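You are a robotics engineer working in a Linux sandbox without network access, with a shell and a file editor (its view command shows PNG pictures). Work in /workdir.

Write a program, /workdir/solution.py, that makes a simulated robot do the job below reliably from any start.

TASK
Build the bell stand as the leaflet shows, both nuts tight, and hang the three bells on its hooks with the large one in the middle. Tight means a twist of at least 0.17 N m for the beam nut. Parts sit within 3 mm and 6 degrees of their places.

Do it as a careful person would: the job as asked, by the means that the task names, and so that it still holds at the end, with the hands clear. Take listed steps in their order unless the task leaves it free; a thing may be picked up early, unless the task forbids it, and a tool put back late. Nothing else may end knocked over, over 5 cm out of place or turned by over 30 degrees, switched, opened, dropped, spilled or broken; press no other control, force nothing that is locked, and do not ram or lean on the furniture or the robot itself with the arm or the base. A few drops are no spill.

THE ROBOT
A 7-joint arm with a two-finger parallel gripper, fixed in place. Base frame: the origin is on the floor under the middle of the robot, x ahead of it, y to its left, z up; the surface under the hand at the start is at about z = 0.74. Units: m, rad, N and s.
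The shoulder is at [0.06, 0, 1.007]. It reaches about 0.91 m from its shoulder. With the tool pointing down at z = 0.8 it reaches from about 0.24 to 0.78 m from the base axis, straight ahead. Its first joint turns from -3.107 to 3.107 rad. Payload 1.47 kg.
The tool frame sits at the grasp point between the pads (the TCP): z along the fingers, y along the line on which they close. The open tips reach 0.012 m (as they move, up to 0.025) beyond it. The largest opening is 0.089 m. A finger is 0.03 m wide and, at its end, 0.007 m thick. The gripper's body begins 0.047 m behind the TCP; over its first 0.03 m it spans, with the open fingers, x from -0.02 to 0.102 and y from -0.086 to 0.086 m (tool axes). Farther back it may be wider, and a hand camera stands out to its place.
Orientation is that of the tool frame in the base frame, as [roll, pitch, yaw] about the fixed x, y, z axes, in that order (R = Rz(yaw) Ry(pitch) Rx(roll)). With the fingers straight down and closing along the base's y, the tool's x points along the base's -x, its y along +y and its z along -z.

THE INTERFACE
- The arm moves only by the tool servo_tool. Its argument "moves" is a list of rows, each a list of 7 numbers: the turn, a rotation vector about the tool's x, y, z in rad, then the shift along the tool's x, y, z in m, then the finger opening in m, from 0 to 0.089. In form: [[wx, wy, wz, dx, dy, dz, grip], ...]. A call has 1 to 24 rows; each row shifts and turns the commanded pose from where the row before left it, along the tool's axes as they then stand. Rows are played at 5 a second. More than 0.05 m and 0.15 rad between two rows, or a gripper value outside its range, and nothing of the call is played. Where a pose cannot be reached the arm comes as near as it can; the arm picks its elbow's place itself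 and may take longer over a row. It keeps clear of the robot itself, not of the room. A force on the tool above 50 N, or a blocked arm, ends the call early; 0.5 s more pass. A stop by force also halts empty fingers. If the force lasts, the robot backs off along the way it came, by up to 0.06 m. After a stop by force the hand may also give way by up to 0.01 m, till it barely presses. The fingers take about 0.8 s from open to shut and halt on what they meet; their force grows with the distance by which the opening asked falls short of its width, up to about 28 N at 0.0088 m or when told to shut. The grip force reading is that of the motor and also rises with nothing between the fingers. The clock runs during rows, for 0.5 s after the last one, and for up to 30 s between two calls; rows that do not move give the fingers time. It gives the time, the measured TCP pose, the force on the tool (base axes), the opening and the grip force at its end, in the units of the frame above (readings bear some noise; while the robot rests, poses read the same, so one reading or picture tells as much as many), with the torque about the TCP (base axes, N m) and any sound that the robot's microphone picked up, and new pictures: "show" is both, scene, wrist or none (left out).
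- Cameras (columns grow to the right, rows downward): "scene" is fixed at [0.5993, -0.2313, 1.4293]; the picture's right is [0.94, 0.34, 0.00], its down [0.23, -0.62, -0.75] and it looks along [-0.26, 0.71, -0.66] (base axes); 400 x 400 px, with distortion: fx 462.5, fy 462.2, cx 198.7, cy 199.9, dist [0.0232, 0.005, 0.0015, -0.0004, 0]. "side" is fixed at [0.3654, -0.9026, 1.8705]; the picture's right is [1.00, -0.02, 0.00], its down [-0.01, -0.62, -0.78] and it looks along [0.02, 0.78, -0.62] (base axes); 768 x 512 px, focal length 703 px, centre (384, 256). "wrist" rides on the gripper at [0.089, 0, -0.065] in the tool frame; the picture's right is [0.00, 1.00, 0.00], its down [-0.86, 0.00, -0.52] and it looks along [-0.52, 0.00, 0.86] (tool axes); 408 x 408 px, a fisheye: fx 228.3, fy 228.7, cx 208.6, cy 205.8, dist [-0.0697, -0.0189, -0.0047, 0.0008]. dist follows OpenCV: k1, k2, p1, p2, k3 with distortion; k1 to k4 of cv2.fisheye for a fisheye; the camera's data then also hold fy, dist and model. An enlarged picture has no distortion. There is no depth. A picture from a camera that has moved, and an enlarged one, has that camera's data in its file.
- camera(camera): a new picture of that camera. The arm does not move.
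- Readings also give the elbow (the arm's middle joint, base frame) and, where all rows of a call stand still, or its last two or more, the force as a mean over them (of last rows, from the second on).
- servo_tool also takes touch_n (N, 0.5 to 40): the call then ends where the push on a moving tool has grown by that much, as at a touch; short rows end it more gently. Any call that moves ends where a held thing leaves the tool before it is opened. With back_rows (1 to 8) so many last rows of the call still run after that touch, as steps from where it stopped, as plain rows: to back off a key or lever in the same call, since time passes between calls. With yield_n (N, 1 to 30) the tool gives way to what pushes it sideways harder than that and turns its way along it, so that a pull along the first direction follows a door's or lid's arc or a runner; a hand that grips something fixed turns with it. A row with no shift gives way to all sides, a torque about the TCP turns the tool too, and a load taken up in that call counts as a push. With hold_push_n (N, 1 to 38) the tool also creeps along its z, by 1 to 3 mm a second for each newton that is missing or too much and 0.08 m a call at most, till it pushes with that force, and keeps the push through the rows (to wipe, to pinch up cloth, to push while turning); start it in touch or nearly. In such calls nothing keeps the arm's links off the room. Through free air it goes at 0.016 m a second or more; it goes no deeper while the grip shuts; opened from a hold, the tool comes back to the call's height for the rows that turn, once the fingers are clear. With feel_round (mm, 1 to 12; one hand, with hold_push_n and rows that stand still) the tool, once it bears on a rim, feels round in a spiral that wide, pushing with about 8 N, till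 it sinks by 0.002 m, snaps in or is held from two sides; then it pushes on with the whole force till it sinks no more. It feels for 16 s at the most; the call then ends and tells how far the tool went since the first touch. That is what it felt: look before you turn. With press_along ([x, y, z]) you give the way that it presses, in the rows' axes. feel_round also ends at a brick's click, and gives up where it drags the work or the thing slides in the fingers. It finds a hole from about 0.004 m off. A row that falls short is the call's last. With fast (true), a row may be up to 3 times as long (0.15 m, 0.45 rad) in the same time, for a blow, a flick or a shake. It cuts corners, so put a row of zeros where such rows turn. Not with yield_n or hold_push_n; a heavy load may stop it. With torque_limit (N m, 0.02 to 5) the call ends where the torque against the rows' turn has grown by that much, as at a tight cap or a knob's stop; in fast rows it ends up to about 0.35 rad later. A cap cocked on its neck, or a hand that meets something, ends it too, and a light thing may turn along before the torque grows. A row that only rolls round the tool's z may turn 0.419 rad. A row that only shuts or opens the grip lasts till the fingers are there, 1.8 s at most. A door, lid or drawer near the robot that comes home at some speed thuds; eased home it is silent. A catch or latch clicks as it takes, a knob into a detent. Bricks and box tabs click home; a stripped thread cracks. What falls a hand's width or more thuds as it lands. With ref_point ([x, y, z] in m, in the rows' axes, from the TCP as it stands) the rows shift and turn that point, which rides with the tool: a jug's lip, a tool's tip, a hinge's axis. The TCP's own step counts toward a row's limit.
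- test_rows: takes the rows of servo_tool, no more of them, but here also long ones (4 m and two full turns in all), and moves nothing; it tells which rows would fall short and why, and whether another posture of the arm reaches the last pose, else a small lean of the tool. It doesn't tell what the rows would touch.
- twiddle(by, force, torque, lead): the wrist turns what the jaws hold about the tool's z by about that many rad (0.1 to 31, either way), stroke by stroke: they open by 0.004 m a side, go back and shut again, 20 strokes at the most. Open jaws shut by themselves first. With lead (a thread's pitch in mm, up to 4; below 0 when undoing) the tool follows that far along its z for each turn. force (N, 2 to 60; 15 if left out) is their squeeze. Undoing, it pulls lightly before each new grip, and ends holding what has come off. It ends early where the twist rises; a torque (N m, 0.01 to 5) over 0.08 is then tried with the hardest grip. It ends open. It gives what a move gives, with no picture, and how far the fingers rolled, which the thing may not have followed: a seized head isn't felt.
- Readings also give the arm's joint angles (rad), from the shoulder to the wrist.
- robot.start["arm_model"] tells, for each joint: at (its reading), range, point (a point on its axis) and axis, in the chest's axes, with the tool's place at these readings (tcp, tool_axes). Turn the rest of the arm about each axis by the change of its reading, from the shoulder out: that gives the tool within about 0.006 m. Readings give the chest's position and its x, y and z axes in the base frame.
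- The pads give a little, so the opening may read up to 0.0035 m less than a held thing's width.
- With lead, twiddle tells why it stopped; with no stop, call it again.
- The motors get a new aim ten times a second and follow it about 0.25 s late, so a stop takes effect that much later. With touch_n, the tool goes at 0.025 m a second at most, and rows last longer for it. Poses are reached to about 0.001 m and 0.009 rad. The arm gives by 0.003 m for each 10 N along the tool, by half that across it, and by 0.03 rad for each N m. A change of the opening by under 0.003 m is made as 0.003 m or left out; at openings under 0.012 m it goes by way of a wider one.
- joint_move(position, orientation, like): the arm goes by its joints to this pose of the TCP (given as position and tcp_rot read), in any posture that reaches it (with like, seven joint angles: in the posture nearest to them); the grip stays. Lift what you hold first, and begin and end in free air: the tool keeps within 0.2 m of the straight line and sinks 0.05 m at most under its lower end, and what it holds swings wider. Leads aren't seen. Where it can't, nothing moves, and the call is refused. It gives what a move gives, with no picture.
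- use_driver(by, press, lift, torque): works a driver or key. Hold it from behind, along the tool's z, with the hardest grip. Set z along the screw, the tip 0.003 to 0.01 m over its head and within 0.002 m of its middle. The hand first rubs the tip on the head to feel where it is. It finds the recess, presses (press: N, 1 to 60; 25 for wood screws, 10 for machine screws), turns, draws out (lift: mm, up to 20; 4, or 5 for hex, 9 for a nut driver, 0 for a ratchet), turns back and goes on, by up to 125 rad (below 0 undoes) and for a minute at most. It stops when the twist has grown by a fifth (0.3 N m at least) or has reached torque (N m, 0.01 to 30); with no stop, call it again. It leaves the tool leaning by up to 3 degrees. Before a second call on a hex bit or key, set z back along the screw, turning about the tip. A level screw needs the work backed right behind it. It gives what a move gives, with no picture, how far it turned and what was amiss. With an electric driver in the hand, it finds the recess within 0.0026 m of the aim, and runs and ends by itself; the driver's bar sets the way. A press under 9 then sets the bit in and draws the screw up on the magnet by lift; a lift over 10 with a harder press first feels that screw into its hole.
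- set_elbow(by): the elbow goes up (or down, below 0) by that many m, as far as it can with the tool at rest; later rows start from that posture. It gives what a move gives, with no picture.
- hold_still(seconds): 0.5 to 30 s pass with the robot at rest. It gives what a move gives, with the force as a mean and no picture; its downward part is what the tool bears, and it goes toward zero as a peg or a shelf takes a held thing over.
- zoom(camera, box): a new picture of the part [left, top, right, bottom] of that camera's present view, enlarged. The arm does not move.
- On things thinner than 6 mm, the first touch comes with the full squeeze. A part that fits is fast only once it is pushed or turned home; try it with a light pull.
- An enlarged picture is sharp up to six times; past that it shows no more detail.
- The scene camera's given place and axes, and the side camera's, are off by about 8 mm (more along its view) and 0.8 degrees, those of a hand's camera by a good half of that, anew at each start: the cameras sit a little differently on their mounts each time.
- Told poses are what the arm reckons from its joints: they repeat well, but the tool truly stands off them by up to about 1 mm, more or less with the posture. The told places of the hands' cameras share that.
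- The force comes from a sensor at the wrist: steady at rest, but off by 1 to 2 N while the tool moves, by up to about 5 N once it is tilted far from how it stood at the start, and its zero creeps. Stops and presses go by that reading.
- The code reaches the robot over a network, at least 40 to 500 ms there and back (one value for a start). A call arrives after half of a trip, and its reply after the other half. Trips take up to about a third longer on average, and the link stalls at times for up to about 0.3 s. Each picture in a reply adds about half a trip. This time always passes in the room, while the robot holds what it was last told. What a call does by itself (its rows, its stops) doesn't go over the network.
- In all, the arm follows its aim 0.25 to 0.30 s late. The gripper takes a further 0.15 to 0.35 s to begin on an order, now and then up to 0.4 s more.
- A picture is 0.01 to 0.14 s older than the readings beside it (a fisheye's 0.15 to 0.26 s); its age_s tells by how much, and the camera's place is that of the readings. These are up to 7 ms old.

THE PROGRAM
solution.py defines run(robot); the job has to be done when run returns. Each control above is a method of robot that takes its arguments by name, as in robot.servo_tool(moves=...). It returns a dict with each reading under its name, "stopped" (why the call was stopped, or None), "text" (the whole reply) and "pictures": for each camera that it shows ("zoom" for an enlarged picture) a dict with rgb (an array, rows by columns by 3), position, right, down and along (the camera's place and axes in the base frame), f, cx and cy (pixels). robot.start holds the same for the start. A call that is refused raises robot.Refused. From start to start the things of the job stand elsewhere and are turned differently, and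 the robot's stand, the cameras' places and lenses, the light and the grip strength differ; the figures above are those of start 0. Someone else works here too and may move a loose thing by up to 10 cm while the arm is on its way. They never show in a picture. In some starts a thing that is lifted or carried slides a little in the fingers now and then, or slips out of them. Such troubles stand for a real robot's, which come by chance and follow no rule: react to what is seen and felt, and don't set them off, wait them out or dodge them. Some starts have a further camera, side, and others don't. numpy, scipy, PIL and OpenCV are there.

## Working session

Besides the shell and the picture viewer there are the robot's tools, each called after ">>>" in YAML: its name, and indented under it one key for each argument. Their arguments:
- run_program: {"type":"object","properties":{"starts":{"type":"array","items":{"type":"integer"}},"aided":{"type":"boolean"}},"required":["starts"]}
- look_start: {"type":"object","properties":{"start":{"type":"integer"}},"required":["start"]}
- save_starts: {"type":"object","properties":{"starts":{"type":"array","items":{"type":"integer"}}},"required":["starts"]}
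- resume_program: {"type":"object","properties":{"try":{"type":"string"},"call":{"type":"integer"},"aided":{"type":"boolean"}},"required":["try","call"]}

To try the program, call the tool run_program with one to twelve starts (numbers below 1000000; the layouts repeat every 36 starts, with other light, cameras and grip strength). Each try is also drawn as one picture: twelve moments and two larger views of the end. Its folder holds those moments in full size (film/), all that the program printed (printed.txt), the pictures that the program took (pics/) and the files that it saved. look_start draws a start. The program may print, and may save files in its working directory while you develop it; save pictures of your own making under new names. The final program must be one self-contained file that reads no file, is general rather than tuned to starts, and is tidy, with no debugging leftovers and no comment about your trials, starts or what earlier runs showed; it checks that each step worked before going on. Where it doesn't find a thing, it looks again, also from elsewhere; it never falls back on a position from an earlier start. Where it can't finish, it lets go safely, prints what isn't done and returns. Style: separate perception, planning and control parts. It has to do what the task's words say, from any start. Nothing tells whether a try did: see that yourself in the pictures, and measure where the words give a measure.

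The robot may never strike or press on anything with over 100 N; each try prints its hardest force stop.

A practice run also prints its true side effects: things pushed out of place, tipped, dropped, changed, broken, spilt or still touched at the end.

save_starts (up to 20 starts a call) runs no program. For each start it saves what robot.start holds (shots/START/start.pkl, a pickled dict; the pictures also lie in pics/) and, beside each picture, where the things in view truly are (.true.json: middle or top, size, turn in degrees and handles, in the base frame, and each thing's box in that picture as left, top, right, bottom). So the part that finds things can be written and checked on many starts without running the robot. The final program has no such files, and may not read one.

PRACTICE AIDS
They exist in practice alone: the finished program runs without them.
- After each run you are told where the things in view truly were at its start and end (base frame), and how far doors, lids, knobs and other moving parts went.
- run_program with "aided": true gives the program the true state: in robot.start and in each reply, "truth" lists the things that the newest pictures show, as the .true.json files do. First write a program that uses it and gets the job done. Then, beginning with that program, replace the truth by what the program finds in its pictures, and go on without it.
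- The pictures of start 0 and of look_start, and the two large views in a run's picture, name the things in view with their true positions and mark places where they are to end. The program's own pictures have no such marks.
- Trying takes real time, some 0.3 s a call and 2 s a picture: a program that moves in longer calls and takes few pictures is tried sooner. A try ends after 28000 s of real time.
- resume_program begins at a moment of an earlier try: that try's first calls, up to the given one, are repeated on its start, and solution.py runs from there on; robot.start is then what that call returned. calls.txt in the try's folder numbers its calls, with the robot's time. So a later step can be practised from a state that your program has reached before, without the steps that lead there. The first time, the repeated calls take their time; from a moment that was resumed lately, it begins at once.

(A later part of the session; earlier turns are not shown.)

```bash
cd /workdir && ls -la . src tools && wc -l src/*.py
```

```text
.:
total 136
drwxr-xr-x 10 agent agent  4096 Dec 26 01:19 .
drwxr-xr-x 22 root  root   4096 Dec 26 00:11 ..
drwx------  3 agent agent  4096 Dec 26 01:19 .config
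drwxr-xr-x  2 agent agent  4096 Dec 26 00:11 pics
drwxr-xr-x 19 agent agent  4096 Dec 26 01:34 runs
drwxr-xr-x 40 agent agent  4096 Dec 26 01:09 shots
-rw-r--r--  1 agent agent 93239 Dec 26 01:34 solution.py
drwxr-xr-x  2 agent agent  4096 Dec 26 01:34 src
drwxr-xr-x  3 agent agent  4096 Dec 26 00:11 start0
drwxr-xr-x  2 agent agent  4096 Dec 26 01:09 tmp
drwxr-xr-x  2 agent agent  4096 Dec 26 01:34 tools

src:
total 112
drwxr-xr-x  2 agent agent  4096 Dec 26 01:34 .
drwxr-xr-x 10 agent agent  4096 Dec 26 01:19 ..
-rw-r--r--  1 agent agent  3297 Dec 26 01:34 10_head.py
-rw-r--r--  1 agent agent 13023 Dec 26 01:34 20_models.py
-rw-r--r--  1 agent agent 31271 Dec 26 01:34 30_perception.py
-rw-r--r--  1 agent agent 24581 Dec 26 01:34 40_planning.py
-rw-r--r--  1 agent agent  3234 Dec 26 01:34 50_control.py
-rw-r--r--  1 agent agent  9713 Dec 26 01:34 60_job.py
-rw-r--r--  1 agent agent  8071 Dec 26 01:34 90_dev.py

tools:
total 28
drwxr-xr-x  2 agent agent 4096 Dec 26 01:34 .
drwxr-xr-x 10 agent agent 4096 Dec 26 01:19 ..
-rw-r--r--  1 agent agent  548 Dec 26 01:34 build.py
-rw-r--r--  1 agent agent 3316 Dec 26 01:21 kin.py
-rw-r--r--  1 agent agent  885 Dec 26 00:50 load.py
-rw-r--r--  1 agent agent  679 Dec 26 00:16 mont.py
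-rw-r--r--  1 agent agent  920 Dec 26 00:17 summ.py
  112 src/10_head.py
  288 src/20_models.py
  611 src/30_perception.py
  440 src/40_planning.py
   76 src/50_control.py
  207 src/60_job.py
  113 src/90_dev.py
 1847 total
```

```bash
cd /workdir && cat src/10_head.py src/20_models.py
```

```text
"""Build the brass bell stand and hang its three bells.

The program has five parts:
  models      the shapes of the parts, the leaflet and the hand
  perception  finds the parts in the hand camera's pictures and calibrates that camera
  planning    chooses grasps, places and paths that are in reach and clear
  control     moves the arm and the fingers
  job         the leaflet's steps, each checked before the next one begins

Poses are 4 x 4 matrices in the base frame. Units are m, rad and N unless marked as mm.
"""
import functools
import itertools
from collections import namedtuple

import cv2
import numpy as np
from scipy.optimize import least_squares
from scipy.spatial import ConvexHull, cKDTree
from scipy.spatial.transform import Rotation

MM = 1e-3
DEG = np.pi / 180
X, Y, Z = np.eye(3)


class Trouble(Exception):
    """A step did not work out; it may be tried again."""


def frame(rotation=None, origin=(0, 0, 0)):
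    pose = np.eye(4)
    if rotation is not None:
        pose[:3, :3] = rotation
    pose[:3, 3] = origin
    return pose


def shift(offset):
    return frame(None, offset)


def spin(rotvec, about=(0, 0, 0)):
    """The turn by a rotation vector about a point."""
    rotation = Rotation.from_rotvec(rotvec).as_matrix()
    return frame(rotation, about - rotation @ about)


def inverse(pose):
    return frame(pose[:3, :3].T, -pose[:3, :3].T @ pose[:3, 3])


def apply(pose, points):
    return np.asarray(points) @ pose[:3, :3].T + pose[:3, 3]


def unit(vector):
    return vector / np.linalg.norm(vector)


def heading(angle):
    return np.array([np.cos(angle), np.sin(angle), 0.0])


def azimuth(vector):
    return np.arctan2(vector[1], vector[0])


def wrap(angle):
    return (angle + np.pi) % (2 * np.pi) - np.pi


def angle_between(a, b):
    return np.arctan2(np.linalg.norm(np.cross(a, b)), a @ b)


def turn_between(a, b):
    """The rotation vector, in base axes, that turns pose a's axes into pose b's."""
    return Rotation.from_matrix(b[:3, :3] @ a[:3, :3].T).as_rotvec()


def tipped(pose, tip):
    """A pose turned about its origin till its z is so far from the vertical."""
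    hinge = unit(np.cross(Z, pose[:3, 2]) + 1e-9 * X)
    return spin((tip - angle_between(Z, pose[:3, 2])) * hinge, pose[:3, 3]) @ pose


def near(a, b, distance, angle):
    return (np.linalg.norm(b[:3, 3] - a[:3, 3]) < distance
            and np.linalg.norm(turn_between(a, b)) < angle)


def blend(a, b, share):
    """The pose so far along the straight way from a to b."""
    origin = a[:3, 3]
    return shift(share * (b[:3, 3] - origin)) @ spin(share * turn_between(a, b), origin) @ a


def straight_way(stops, pace, turn):
    """Poses on straight ways from stop to stop, no more than pace and turn apart."""
    yield stops[0]
    for a, b in zip(stops, stops[1:]):
        count = int(max(np.linalg.norm(b[:3, 3] - a[:3, 3]) / pace,
                        np.linalg.norm(turn_between(a, b)) / turn)) + 1
        for k in range(1, count + 1):
            yield blend(a, b, k / count)


def hand_pose(point, bearing, lean=0.0):
    """The tool at a point, fingers down, its x on a bearing, the fingers then leant toward that."""
    ahead = heading(bearing)
    return frame(np.column_stack([ahead, np.cross(-Z, ahead), -Z]), point) @ spin(lean * Y)
# ======================================================================================
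# Models
# ======================================================================================

ROD_OFFSET, ROD_TOP, PLATE_TOP, BLOCK_TOP = 95 * MM, 146 * MM, 12 * MM, 22 * MM
PILLAR_HEIGHT, BEAM_HEIGHT = 104 * MM, 10 * MM
HOOK_SPACING = 55 * MM
RING_RADIUS, WIRE_RADIUS = 10.9 * MM, 2 * MM
RING_HEIGHT = {"small bell": 47.3 * MM, "large bell": 57.9 * MM}
BELLS = tuple(RING_HEIGHT)
KIT = {"base": 1, "pillar": 2, "beam": 1, "nut": 2, "small bell": 2, "large bell": 1}


def lathe(profile, x=0.0, sides=32):
    """Convex slices of a turned part with a (radius, height) profile."""
    a = np.linspace(0, 2 * np.pi, sides, endpoint=False)
    rings = [np.column_stack([x + r * np.cos(a), r * np.sin(a), np.full(sides, z)])
             for r, z in profile]
    return [np.vstack(pair) for pair in zip(rings, rings[1:])]


def slab(half_x, half_y, corner, bottom, top, x=0.0):
    """A flat bar with rounded corners."""
    a = np.linspace(0, np.pi / 2, 6)
    arc = np.column_stack([half_x - corner * (1 - np.cos(a)), half_y - corner * (1 - np.sin(a))])
    rim = np.vstack([arc * signs for signs in itertools.product((1, -1), repeat=2)]) + (x, 0)
    return [np.vstack([np.column_stack([rim, np.full(len(rim), z)]) for z in (bottom, top)])]


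def wire(path, side, closed=False):
    """Round wire along a path that lies square to the direction side."""
    path = np.array(path, float)
    along = np.roll(path, -1, 0) - np.roll(path, 1, 0) if closed else np.gradient(path, axis=0)
    a = np.linspace(0, 2 * np.pi, 14, endpoint=False)[:, None]
    rings = [p + WIRE_RADIUS / MM * (np.cos(a) * side + np.sin(a) * np.cross(unit(d), side))
             for p, d in zip(path, along)]
    return [np.vstack(pair) for pair in zip(rings, rings[1:] + (rings[:1] if closed else []))]


def ball(centre, radius, count=60):
    k = np.arange(count) + 0.5
    z, a = 1 - 2 * k / count, k * np.pi * (3 - 5 ** 0.5)
    r = np.sqrt(1 - z * z)
    return [centre + radius * np.column_stack([r * np.cos(a), r * np.sin(a), z])]


def crest(outline):
    """A piece of the beam's crest with an (x, z) outline."""
    return [np.array([(x, y, z) for x, z in outline for y in (-2.1, 2.1)])]


def base_pieces():
    """Of the plate only the top is modelled: its dark sides do not show against the table."""
    pieces = slab(118, 39, 10, PLATE_TOP / MM - 0.2, PLATE_TOP / MM)
    pieces += lathe([(28, 12), (28, 13.5), (4, 20)])
    for x in (-ROD_OFFSET / MM, ROD_OFFSET / MM):
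        pieces += slab(14, 14, 0.5, PLATE_TOP / MM, BLOCK_TOP / MM, x)
        pieces += lathe([(2.9, z) for z in np.linspace(22, 144.5, 5)] + [(1.8, 146)], x, 16)
    return pieces


def beam_pieces():
    pieces = [piece for x in (-73, 0, 73) for piece in slab(37, 8.9, 6.2, 0, 9.7, x)]
    pieces += slab(80, 8.9, 0.1, 0, 9.7) + crest([(-7.2, 34.3), (7.2, 34.3), (0, 43.9)])
    a = np.linspace(0, np.pi, 13)
    for x, z, r in [(0, 21, 15), (22, 12.9, 11), (38, 12.5, 8.3), (49.7, 11.5, 6.7)]:
        for centre in {x, -x}:
            arc = list(zip(centre + r * np.cos(a), z + r * np.sin(a)))
            pieces += crest(arc + [(centre - r, 9.7), (centre + r, 9.7)])
    hook = [(-9, 6.5), (-23.2, 2.9), (-31, 2.8), (-35.7, 5.7), (-38.5, 7.9)]
    for x in (-HOOK_SPACING / MM, 0, HOOK_SPACING / MM):
        pieces += wire([(x, y, z) for y, z in hook], X) + ball(np.array([x, *hook[-1]]), 2.7)
    return pieces


def bell_pieces(profile, kind):
    a = np.linspace(0, 2 * np.pi, 24, endpoint=False)
    ring = RING_RADIUS * np.column_stack([np.cos(a), 0 * a, np.sin(a)]) + RING_HEIGHT[kind] * Z
    return lathe(profile) + wire(ring / MM, Y, closed=True)


def surface_points(pieces, spacing=3.5 * MM):
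    """Evenly spread points on a set of convex pieces."""
    points = []
    for piece in pieces:
        triangles = piece[ConvexHull(piece).simplices]
        steps = np.ceil(np.linalg.norm(np.ptp(triangles, axis=1), axis=1) / spacing).astype(int)
        for n in np.unique(steps):
            mix = np.array([(i, j, n - i - j) for i in range(n + 1) for j in range(n + 1 - i)]) / n
            points.append((mix @ triangles[steps == n]).reshape(-1, 3))
    points = np.vstack(points)
    outermost_first = points[np.argsort(-np.linalg.norm(points - points.mean(0), axis=1))]
    cells = np.round(outermost_first / spacing).astype(int)
    return outermost_first[np.unique(cells, axis=0, return_index=True)[1]]


class Shape:
    """A part as a union of convex pieces (in mm), with z up when it stands.

    rests lists the ways it can lie on a table: (tip angle about y, roll about its own z
    before that, the turn about the vertical after which it looks the same, search step).
    """

    def __init__(self, pieces, rests):
        pieces = [piece * MM for piece in pieces]
        self.vertices = np.vstack(pieces)
        ends = np.cumsum([0] + [len(piece) for piece in pieces])
        self.spans = list(zip(ends, ends[1:]))
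        self.points = surface_points(pieces)
        self.centre = (self.vertices.min(0) + self.vertices.max(0)) / 2
        self.radius = np.linalg.norm(self.vertices - self.centre, axis=1).max()
        self.turned = rests[0][2] == 1
        self.rests = []
        for tip, roll, period, step in rests:
            pose = spin(tip * DEG * Y) @ spin(roll * DEG * Z)
            drop = apply(pose, self.vertices)[:, 2].min() if tip else 0.0
            pose = shift(-apply(pose, self.centre) * (1, 1, 0) - drop * Z) @ pose
            self.rests += [spin(a * DEG * Z) @ pose for a in range(0, period, step)]


BELL_RESTS = [(0, 0, 180, 15), (106, 90, 360, 15), (102, 45, 360, 15), (102, -45, 360, 15),
              (99, 0, 360, 15)]
SHAPES = {
    "base": Shape(base_pieces(), [(0, 0, 180, 4)]),
    "beam": Shape(beam_pieces(), [(0, 0, 360, 4)]),
    "pillar": Shape(lathe([(13.5, 0), (13.5, 5), (9, 9), (9.5, 11), (6.8, 15), (10.4, 24),
                           (10.4, 54), (6.7, 84.5), (8.9, 90), (6.4, 93.3), (9.5, 99.6),
                           (9.5, 104)]), [(0, 0, 1, 1), (92.3, 0, 360, 8)]),
    "nut": Shape(lathe([(9, 0), (9, 3), (12.5, 5.3), (12.3, 17), (8.9, 20.4), (4.3, 23.9),
                        (4.8, 28.3), (0.5, 34)]), [(0, 0, 1, 1), (92, 0, 360, 12)]),
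    "small bell": Shape(bell_pieces([(20, 0), (20, 3), (16, 6.5), (13.2, 26.3), (11.6, 31),
                                     (10.3, 32.8), (5, 35.5)], "small bell"), BELL_RESTS),
    "large bell": Shape(bell_pieces([(26, 0), (26, 3), (21.3, 8.5), (17.2, 34.1), (14.9, 41),
                                     (13, 43.2), (6, 46.1)], "large bell"), BELL_RESTS),
}


class Part:
    """One thing of the kit: loose, held, or in its seat on the stand."""

    def __init__(self, kind, pose):
        self.kind, self.shape, self.pose = kind, SHAPES[kind], pose
        self.seat = None

    @property
    def centre(self):
        return apply(self.pose, self.shape.centre)

    @property
    def points(self):
        return apply(self.pose, self.shape.points)

    @property
    def upright(self):
        return self.pose[2, 2] > np.cos(20 * DEG)

    @property
    def bottom(self):
        """The height at which it rests."""
        level = self.pose[2, 2] > np.cos(2 * DEG)
        return self.pose[2, 3] if level else apply(self.pose, self.shape.vertices)[:, 2].min()


class Solid:
    """A convex body, as the planes of its faces."""

    def __init__(self, corners):
        planes = np.unique(ConvexHull(corners).equations.round(6), axis=0)
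        self.normals, self.offsets = planes[:, :3], planes[:, 3]

    def distance(self, points):
        """A lower bound of each point's distance from the body."""
        return (points @ self.normals.T + self.offsets).max(-1)

    def hides(self, eye, points):
        """Whether the body is in the line of sight from the eye to each point."""
        start, rate = self.normals @ eye + self.offsets, (points - eye) @ self.normals.T
        with np.errstate(divide="ignore", invalid="ignore"):
            crossing = -start / rate
        enter = np.where(rate < 0, crossing, 0).max(1).clip(0)
        leave = np.where(rate >= 0, crossing, 1).min(1).clip(None, 1)
        return enter < leave


LEAFLET_WIDTH, LEAFLET_DEPTH, LEAFLET_HEIGHT, LEAFLET_LEAN = 0.42, 0.193, 0.265, 0.14


def leaflet_solid(pose, margin=0.0):
    """The propped-up leaflet. Its frame is at the middle of its front edge, x toward the back."""
    side = [(-margin, 0), (LEAFLET_LEAN - margin, LEAFLET_HEIGHT + margin),
            (LEAFLET_DEPTH + margin, LEAFLET_HEIGHT + margin), (LEAFLET_DEPTH + margin, 0)]
    half = LEAFLET_WIDTH / 2 + margin
    return Solid(apply(pose, [(x, y, z) for x, z in side for y in (-half, half)]))


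OPEN = 0.089


def fingertip(opening):
    """How far the fingers reach beyond the TCP; their links swing as they close."""
    return np.sqrt(0.055 ** 2 - (0.0355 - (OPEN - opening) / 2) ** 2) - 0.030


def hand_boxes(opening):
    """Boxes round the hand in the tool frame, as (box, low or high corner, axis)."""
    tip, y = fingertip(opening) / MM, opening / 2 / MM
    finger = [[(-15, y, tip - 37), (15, y + 7, tip)],
              [(-15, y + 2, tip - 37), (15, y + 12.5, tip - 10)],
              [(-16, y + 3, tip - 50), (16, y + 22, tip - 32)],
              [(-16, y + 3, tip - 68), (16, y + 36, tip - 46)],
              [(-8, 30, -88), (8, min(y + 50, 87), tip - 55)]]
    other = [[(x0, -y1, z0), (x1, -y0, z1)] for (x0, y0, z0), (x1, y1, z1) in finger]
    body = [[(-25, -52, -85), (25, 52, -47)], [(-38, -52, -155), (38, 52, -85)],
            [(-56, -18, -120), (-30, 18, -68)]]
    camera = [[(30, -7, -125), (75, 7, -80)], [(64, -18, -98), (112, 18, -50)]]
    return np.array(finger + other + body + camera) * MM


def box_corners(boxes):
    return np.stack([boxes[:, pick, (0, 1, 2)] for pick in itertools.product((0, 1), repeat=3)], 1)


@functools.lru_cache(None)
def hand_points(opening):
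    """Points over the hand, with the corners of the fingertips first."""
    corners = box_corners(hand_boxes(opening))
    return np.vstack([corners[0], corners[5], *corners, surface_points(corners, 15 * MM)])


Seat = namedtuple("Seat", "name kind x")
STEPS = [[Seat("first pillar", "pillar", -ROD_OFFSET), Seat("second pillar", "pillar", ROD_OFFSET)],
         [Seat("beam", "beam", 0.0)],
         [Seat("first nut", "nut", -ROD_OFFSET), Seat("second nut", "nut", ROD_OFFSET)],
         [Seat("large bell", "large bell", 0.0), Seat("first small bell", "small bell", -HOOK_SPACING),
          Seat("second small bell", "small bell", HOOK_SPACING)]]
SEAT_HEIGHT = {"pillar": BLOCK_TOP, "beam": BLOCK_TOP + PILLAR_HEIGHT,
               "nut": BLOCK_TOP + PILLAR_HEIGHT + BEAM_HEIGHT}
RING_PATH = np.array([(0, -88, 8), (0, -37, 8), (0, -27, 3), (0, -27, -3.5)]) * MM  # beam's frame


class Scene:
    """What is known of the table and of the things on it and in the hand."""

    def __init__(self):
        self.table = 0.74
        self.leaflet = self.wall = None  # their poses
        self.ground = None  # a Solid over that part of the table where things have stood
        self.parts = []
        self.held = self.grip = None  # the part in the hand, and its pose in the tool frame

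    def first(self, kind):
        return next((part for part in self.parts if part.kind == kind), None)

    def in_seat(self, seat):
        return next((part for part in self.parts if part.seat == seat), None)

    def stand(self):
        return [part for part in self.parts if part.seat or part.kind == "base"]

    def loose(self):
        return [part for part in self.parts if part not in self.stand() and part is not self.held]

    def missing(self):
        return [kind for kind in KIT if sum(part.kind == kind for part in self.parts) < KIT[kind]]

    def move_base(self, pose):
        """Set the base's pose; what is built on it goes along."""
        change = pose @ inverse(self.first("base").pose)
        for part in self.stand():
            part.pose = change @ part.pose

    def mark_ground(self):
        corners = [(x, y * LEAFLET_WIDTH / 2, 0) for x in (0, LEAFLET_DEPTH) for y in (-1, 1)]
        points = np.vstack([apply(self.leaflet, corners)] + [part.points for part in self.parts])
        self.ground = Solid(np.vstack([points * (1, 1, 0), points * (1, 1, 0) + 2 * Z]))

    def seat_pose(self, seat):
        """A part's pose in a seat, but for any turn about its own z."""
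        if seat.kind in BELLS:
            ring = RING_PATH[-1] + seat.x * X
            return self.first("beam").pose @ shift(ring - RING_HEIGHT[seat.kind] * Z)
        return self.first("base").pose @ shift([seat.x, 0, SEAT_HEIGHT[seat.kind]])

    def way_in(self, seat):
        """The offsets from a seat through which its part comes in, from free air on."""
        if seat.kind in BELLS:
            return (RING_PATH - RING_PATH[-1]) @ self.first("beam").pose[:3, :3].T
        return np.outer([ROD_TOP - SEAT_HEIGHT[seat.kind] + 12 * MM, 0], Z)
```

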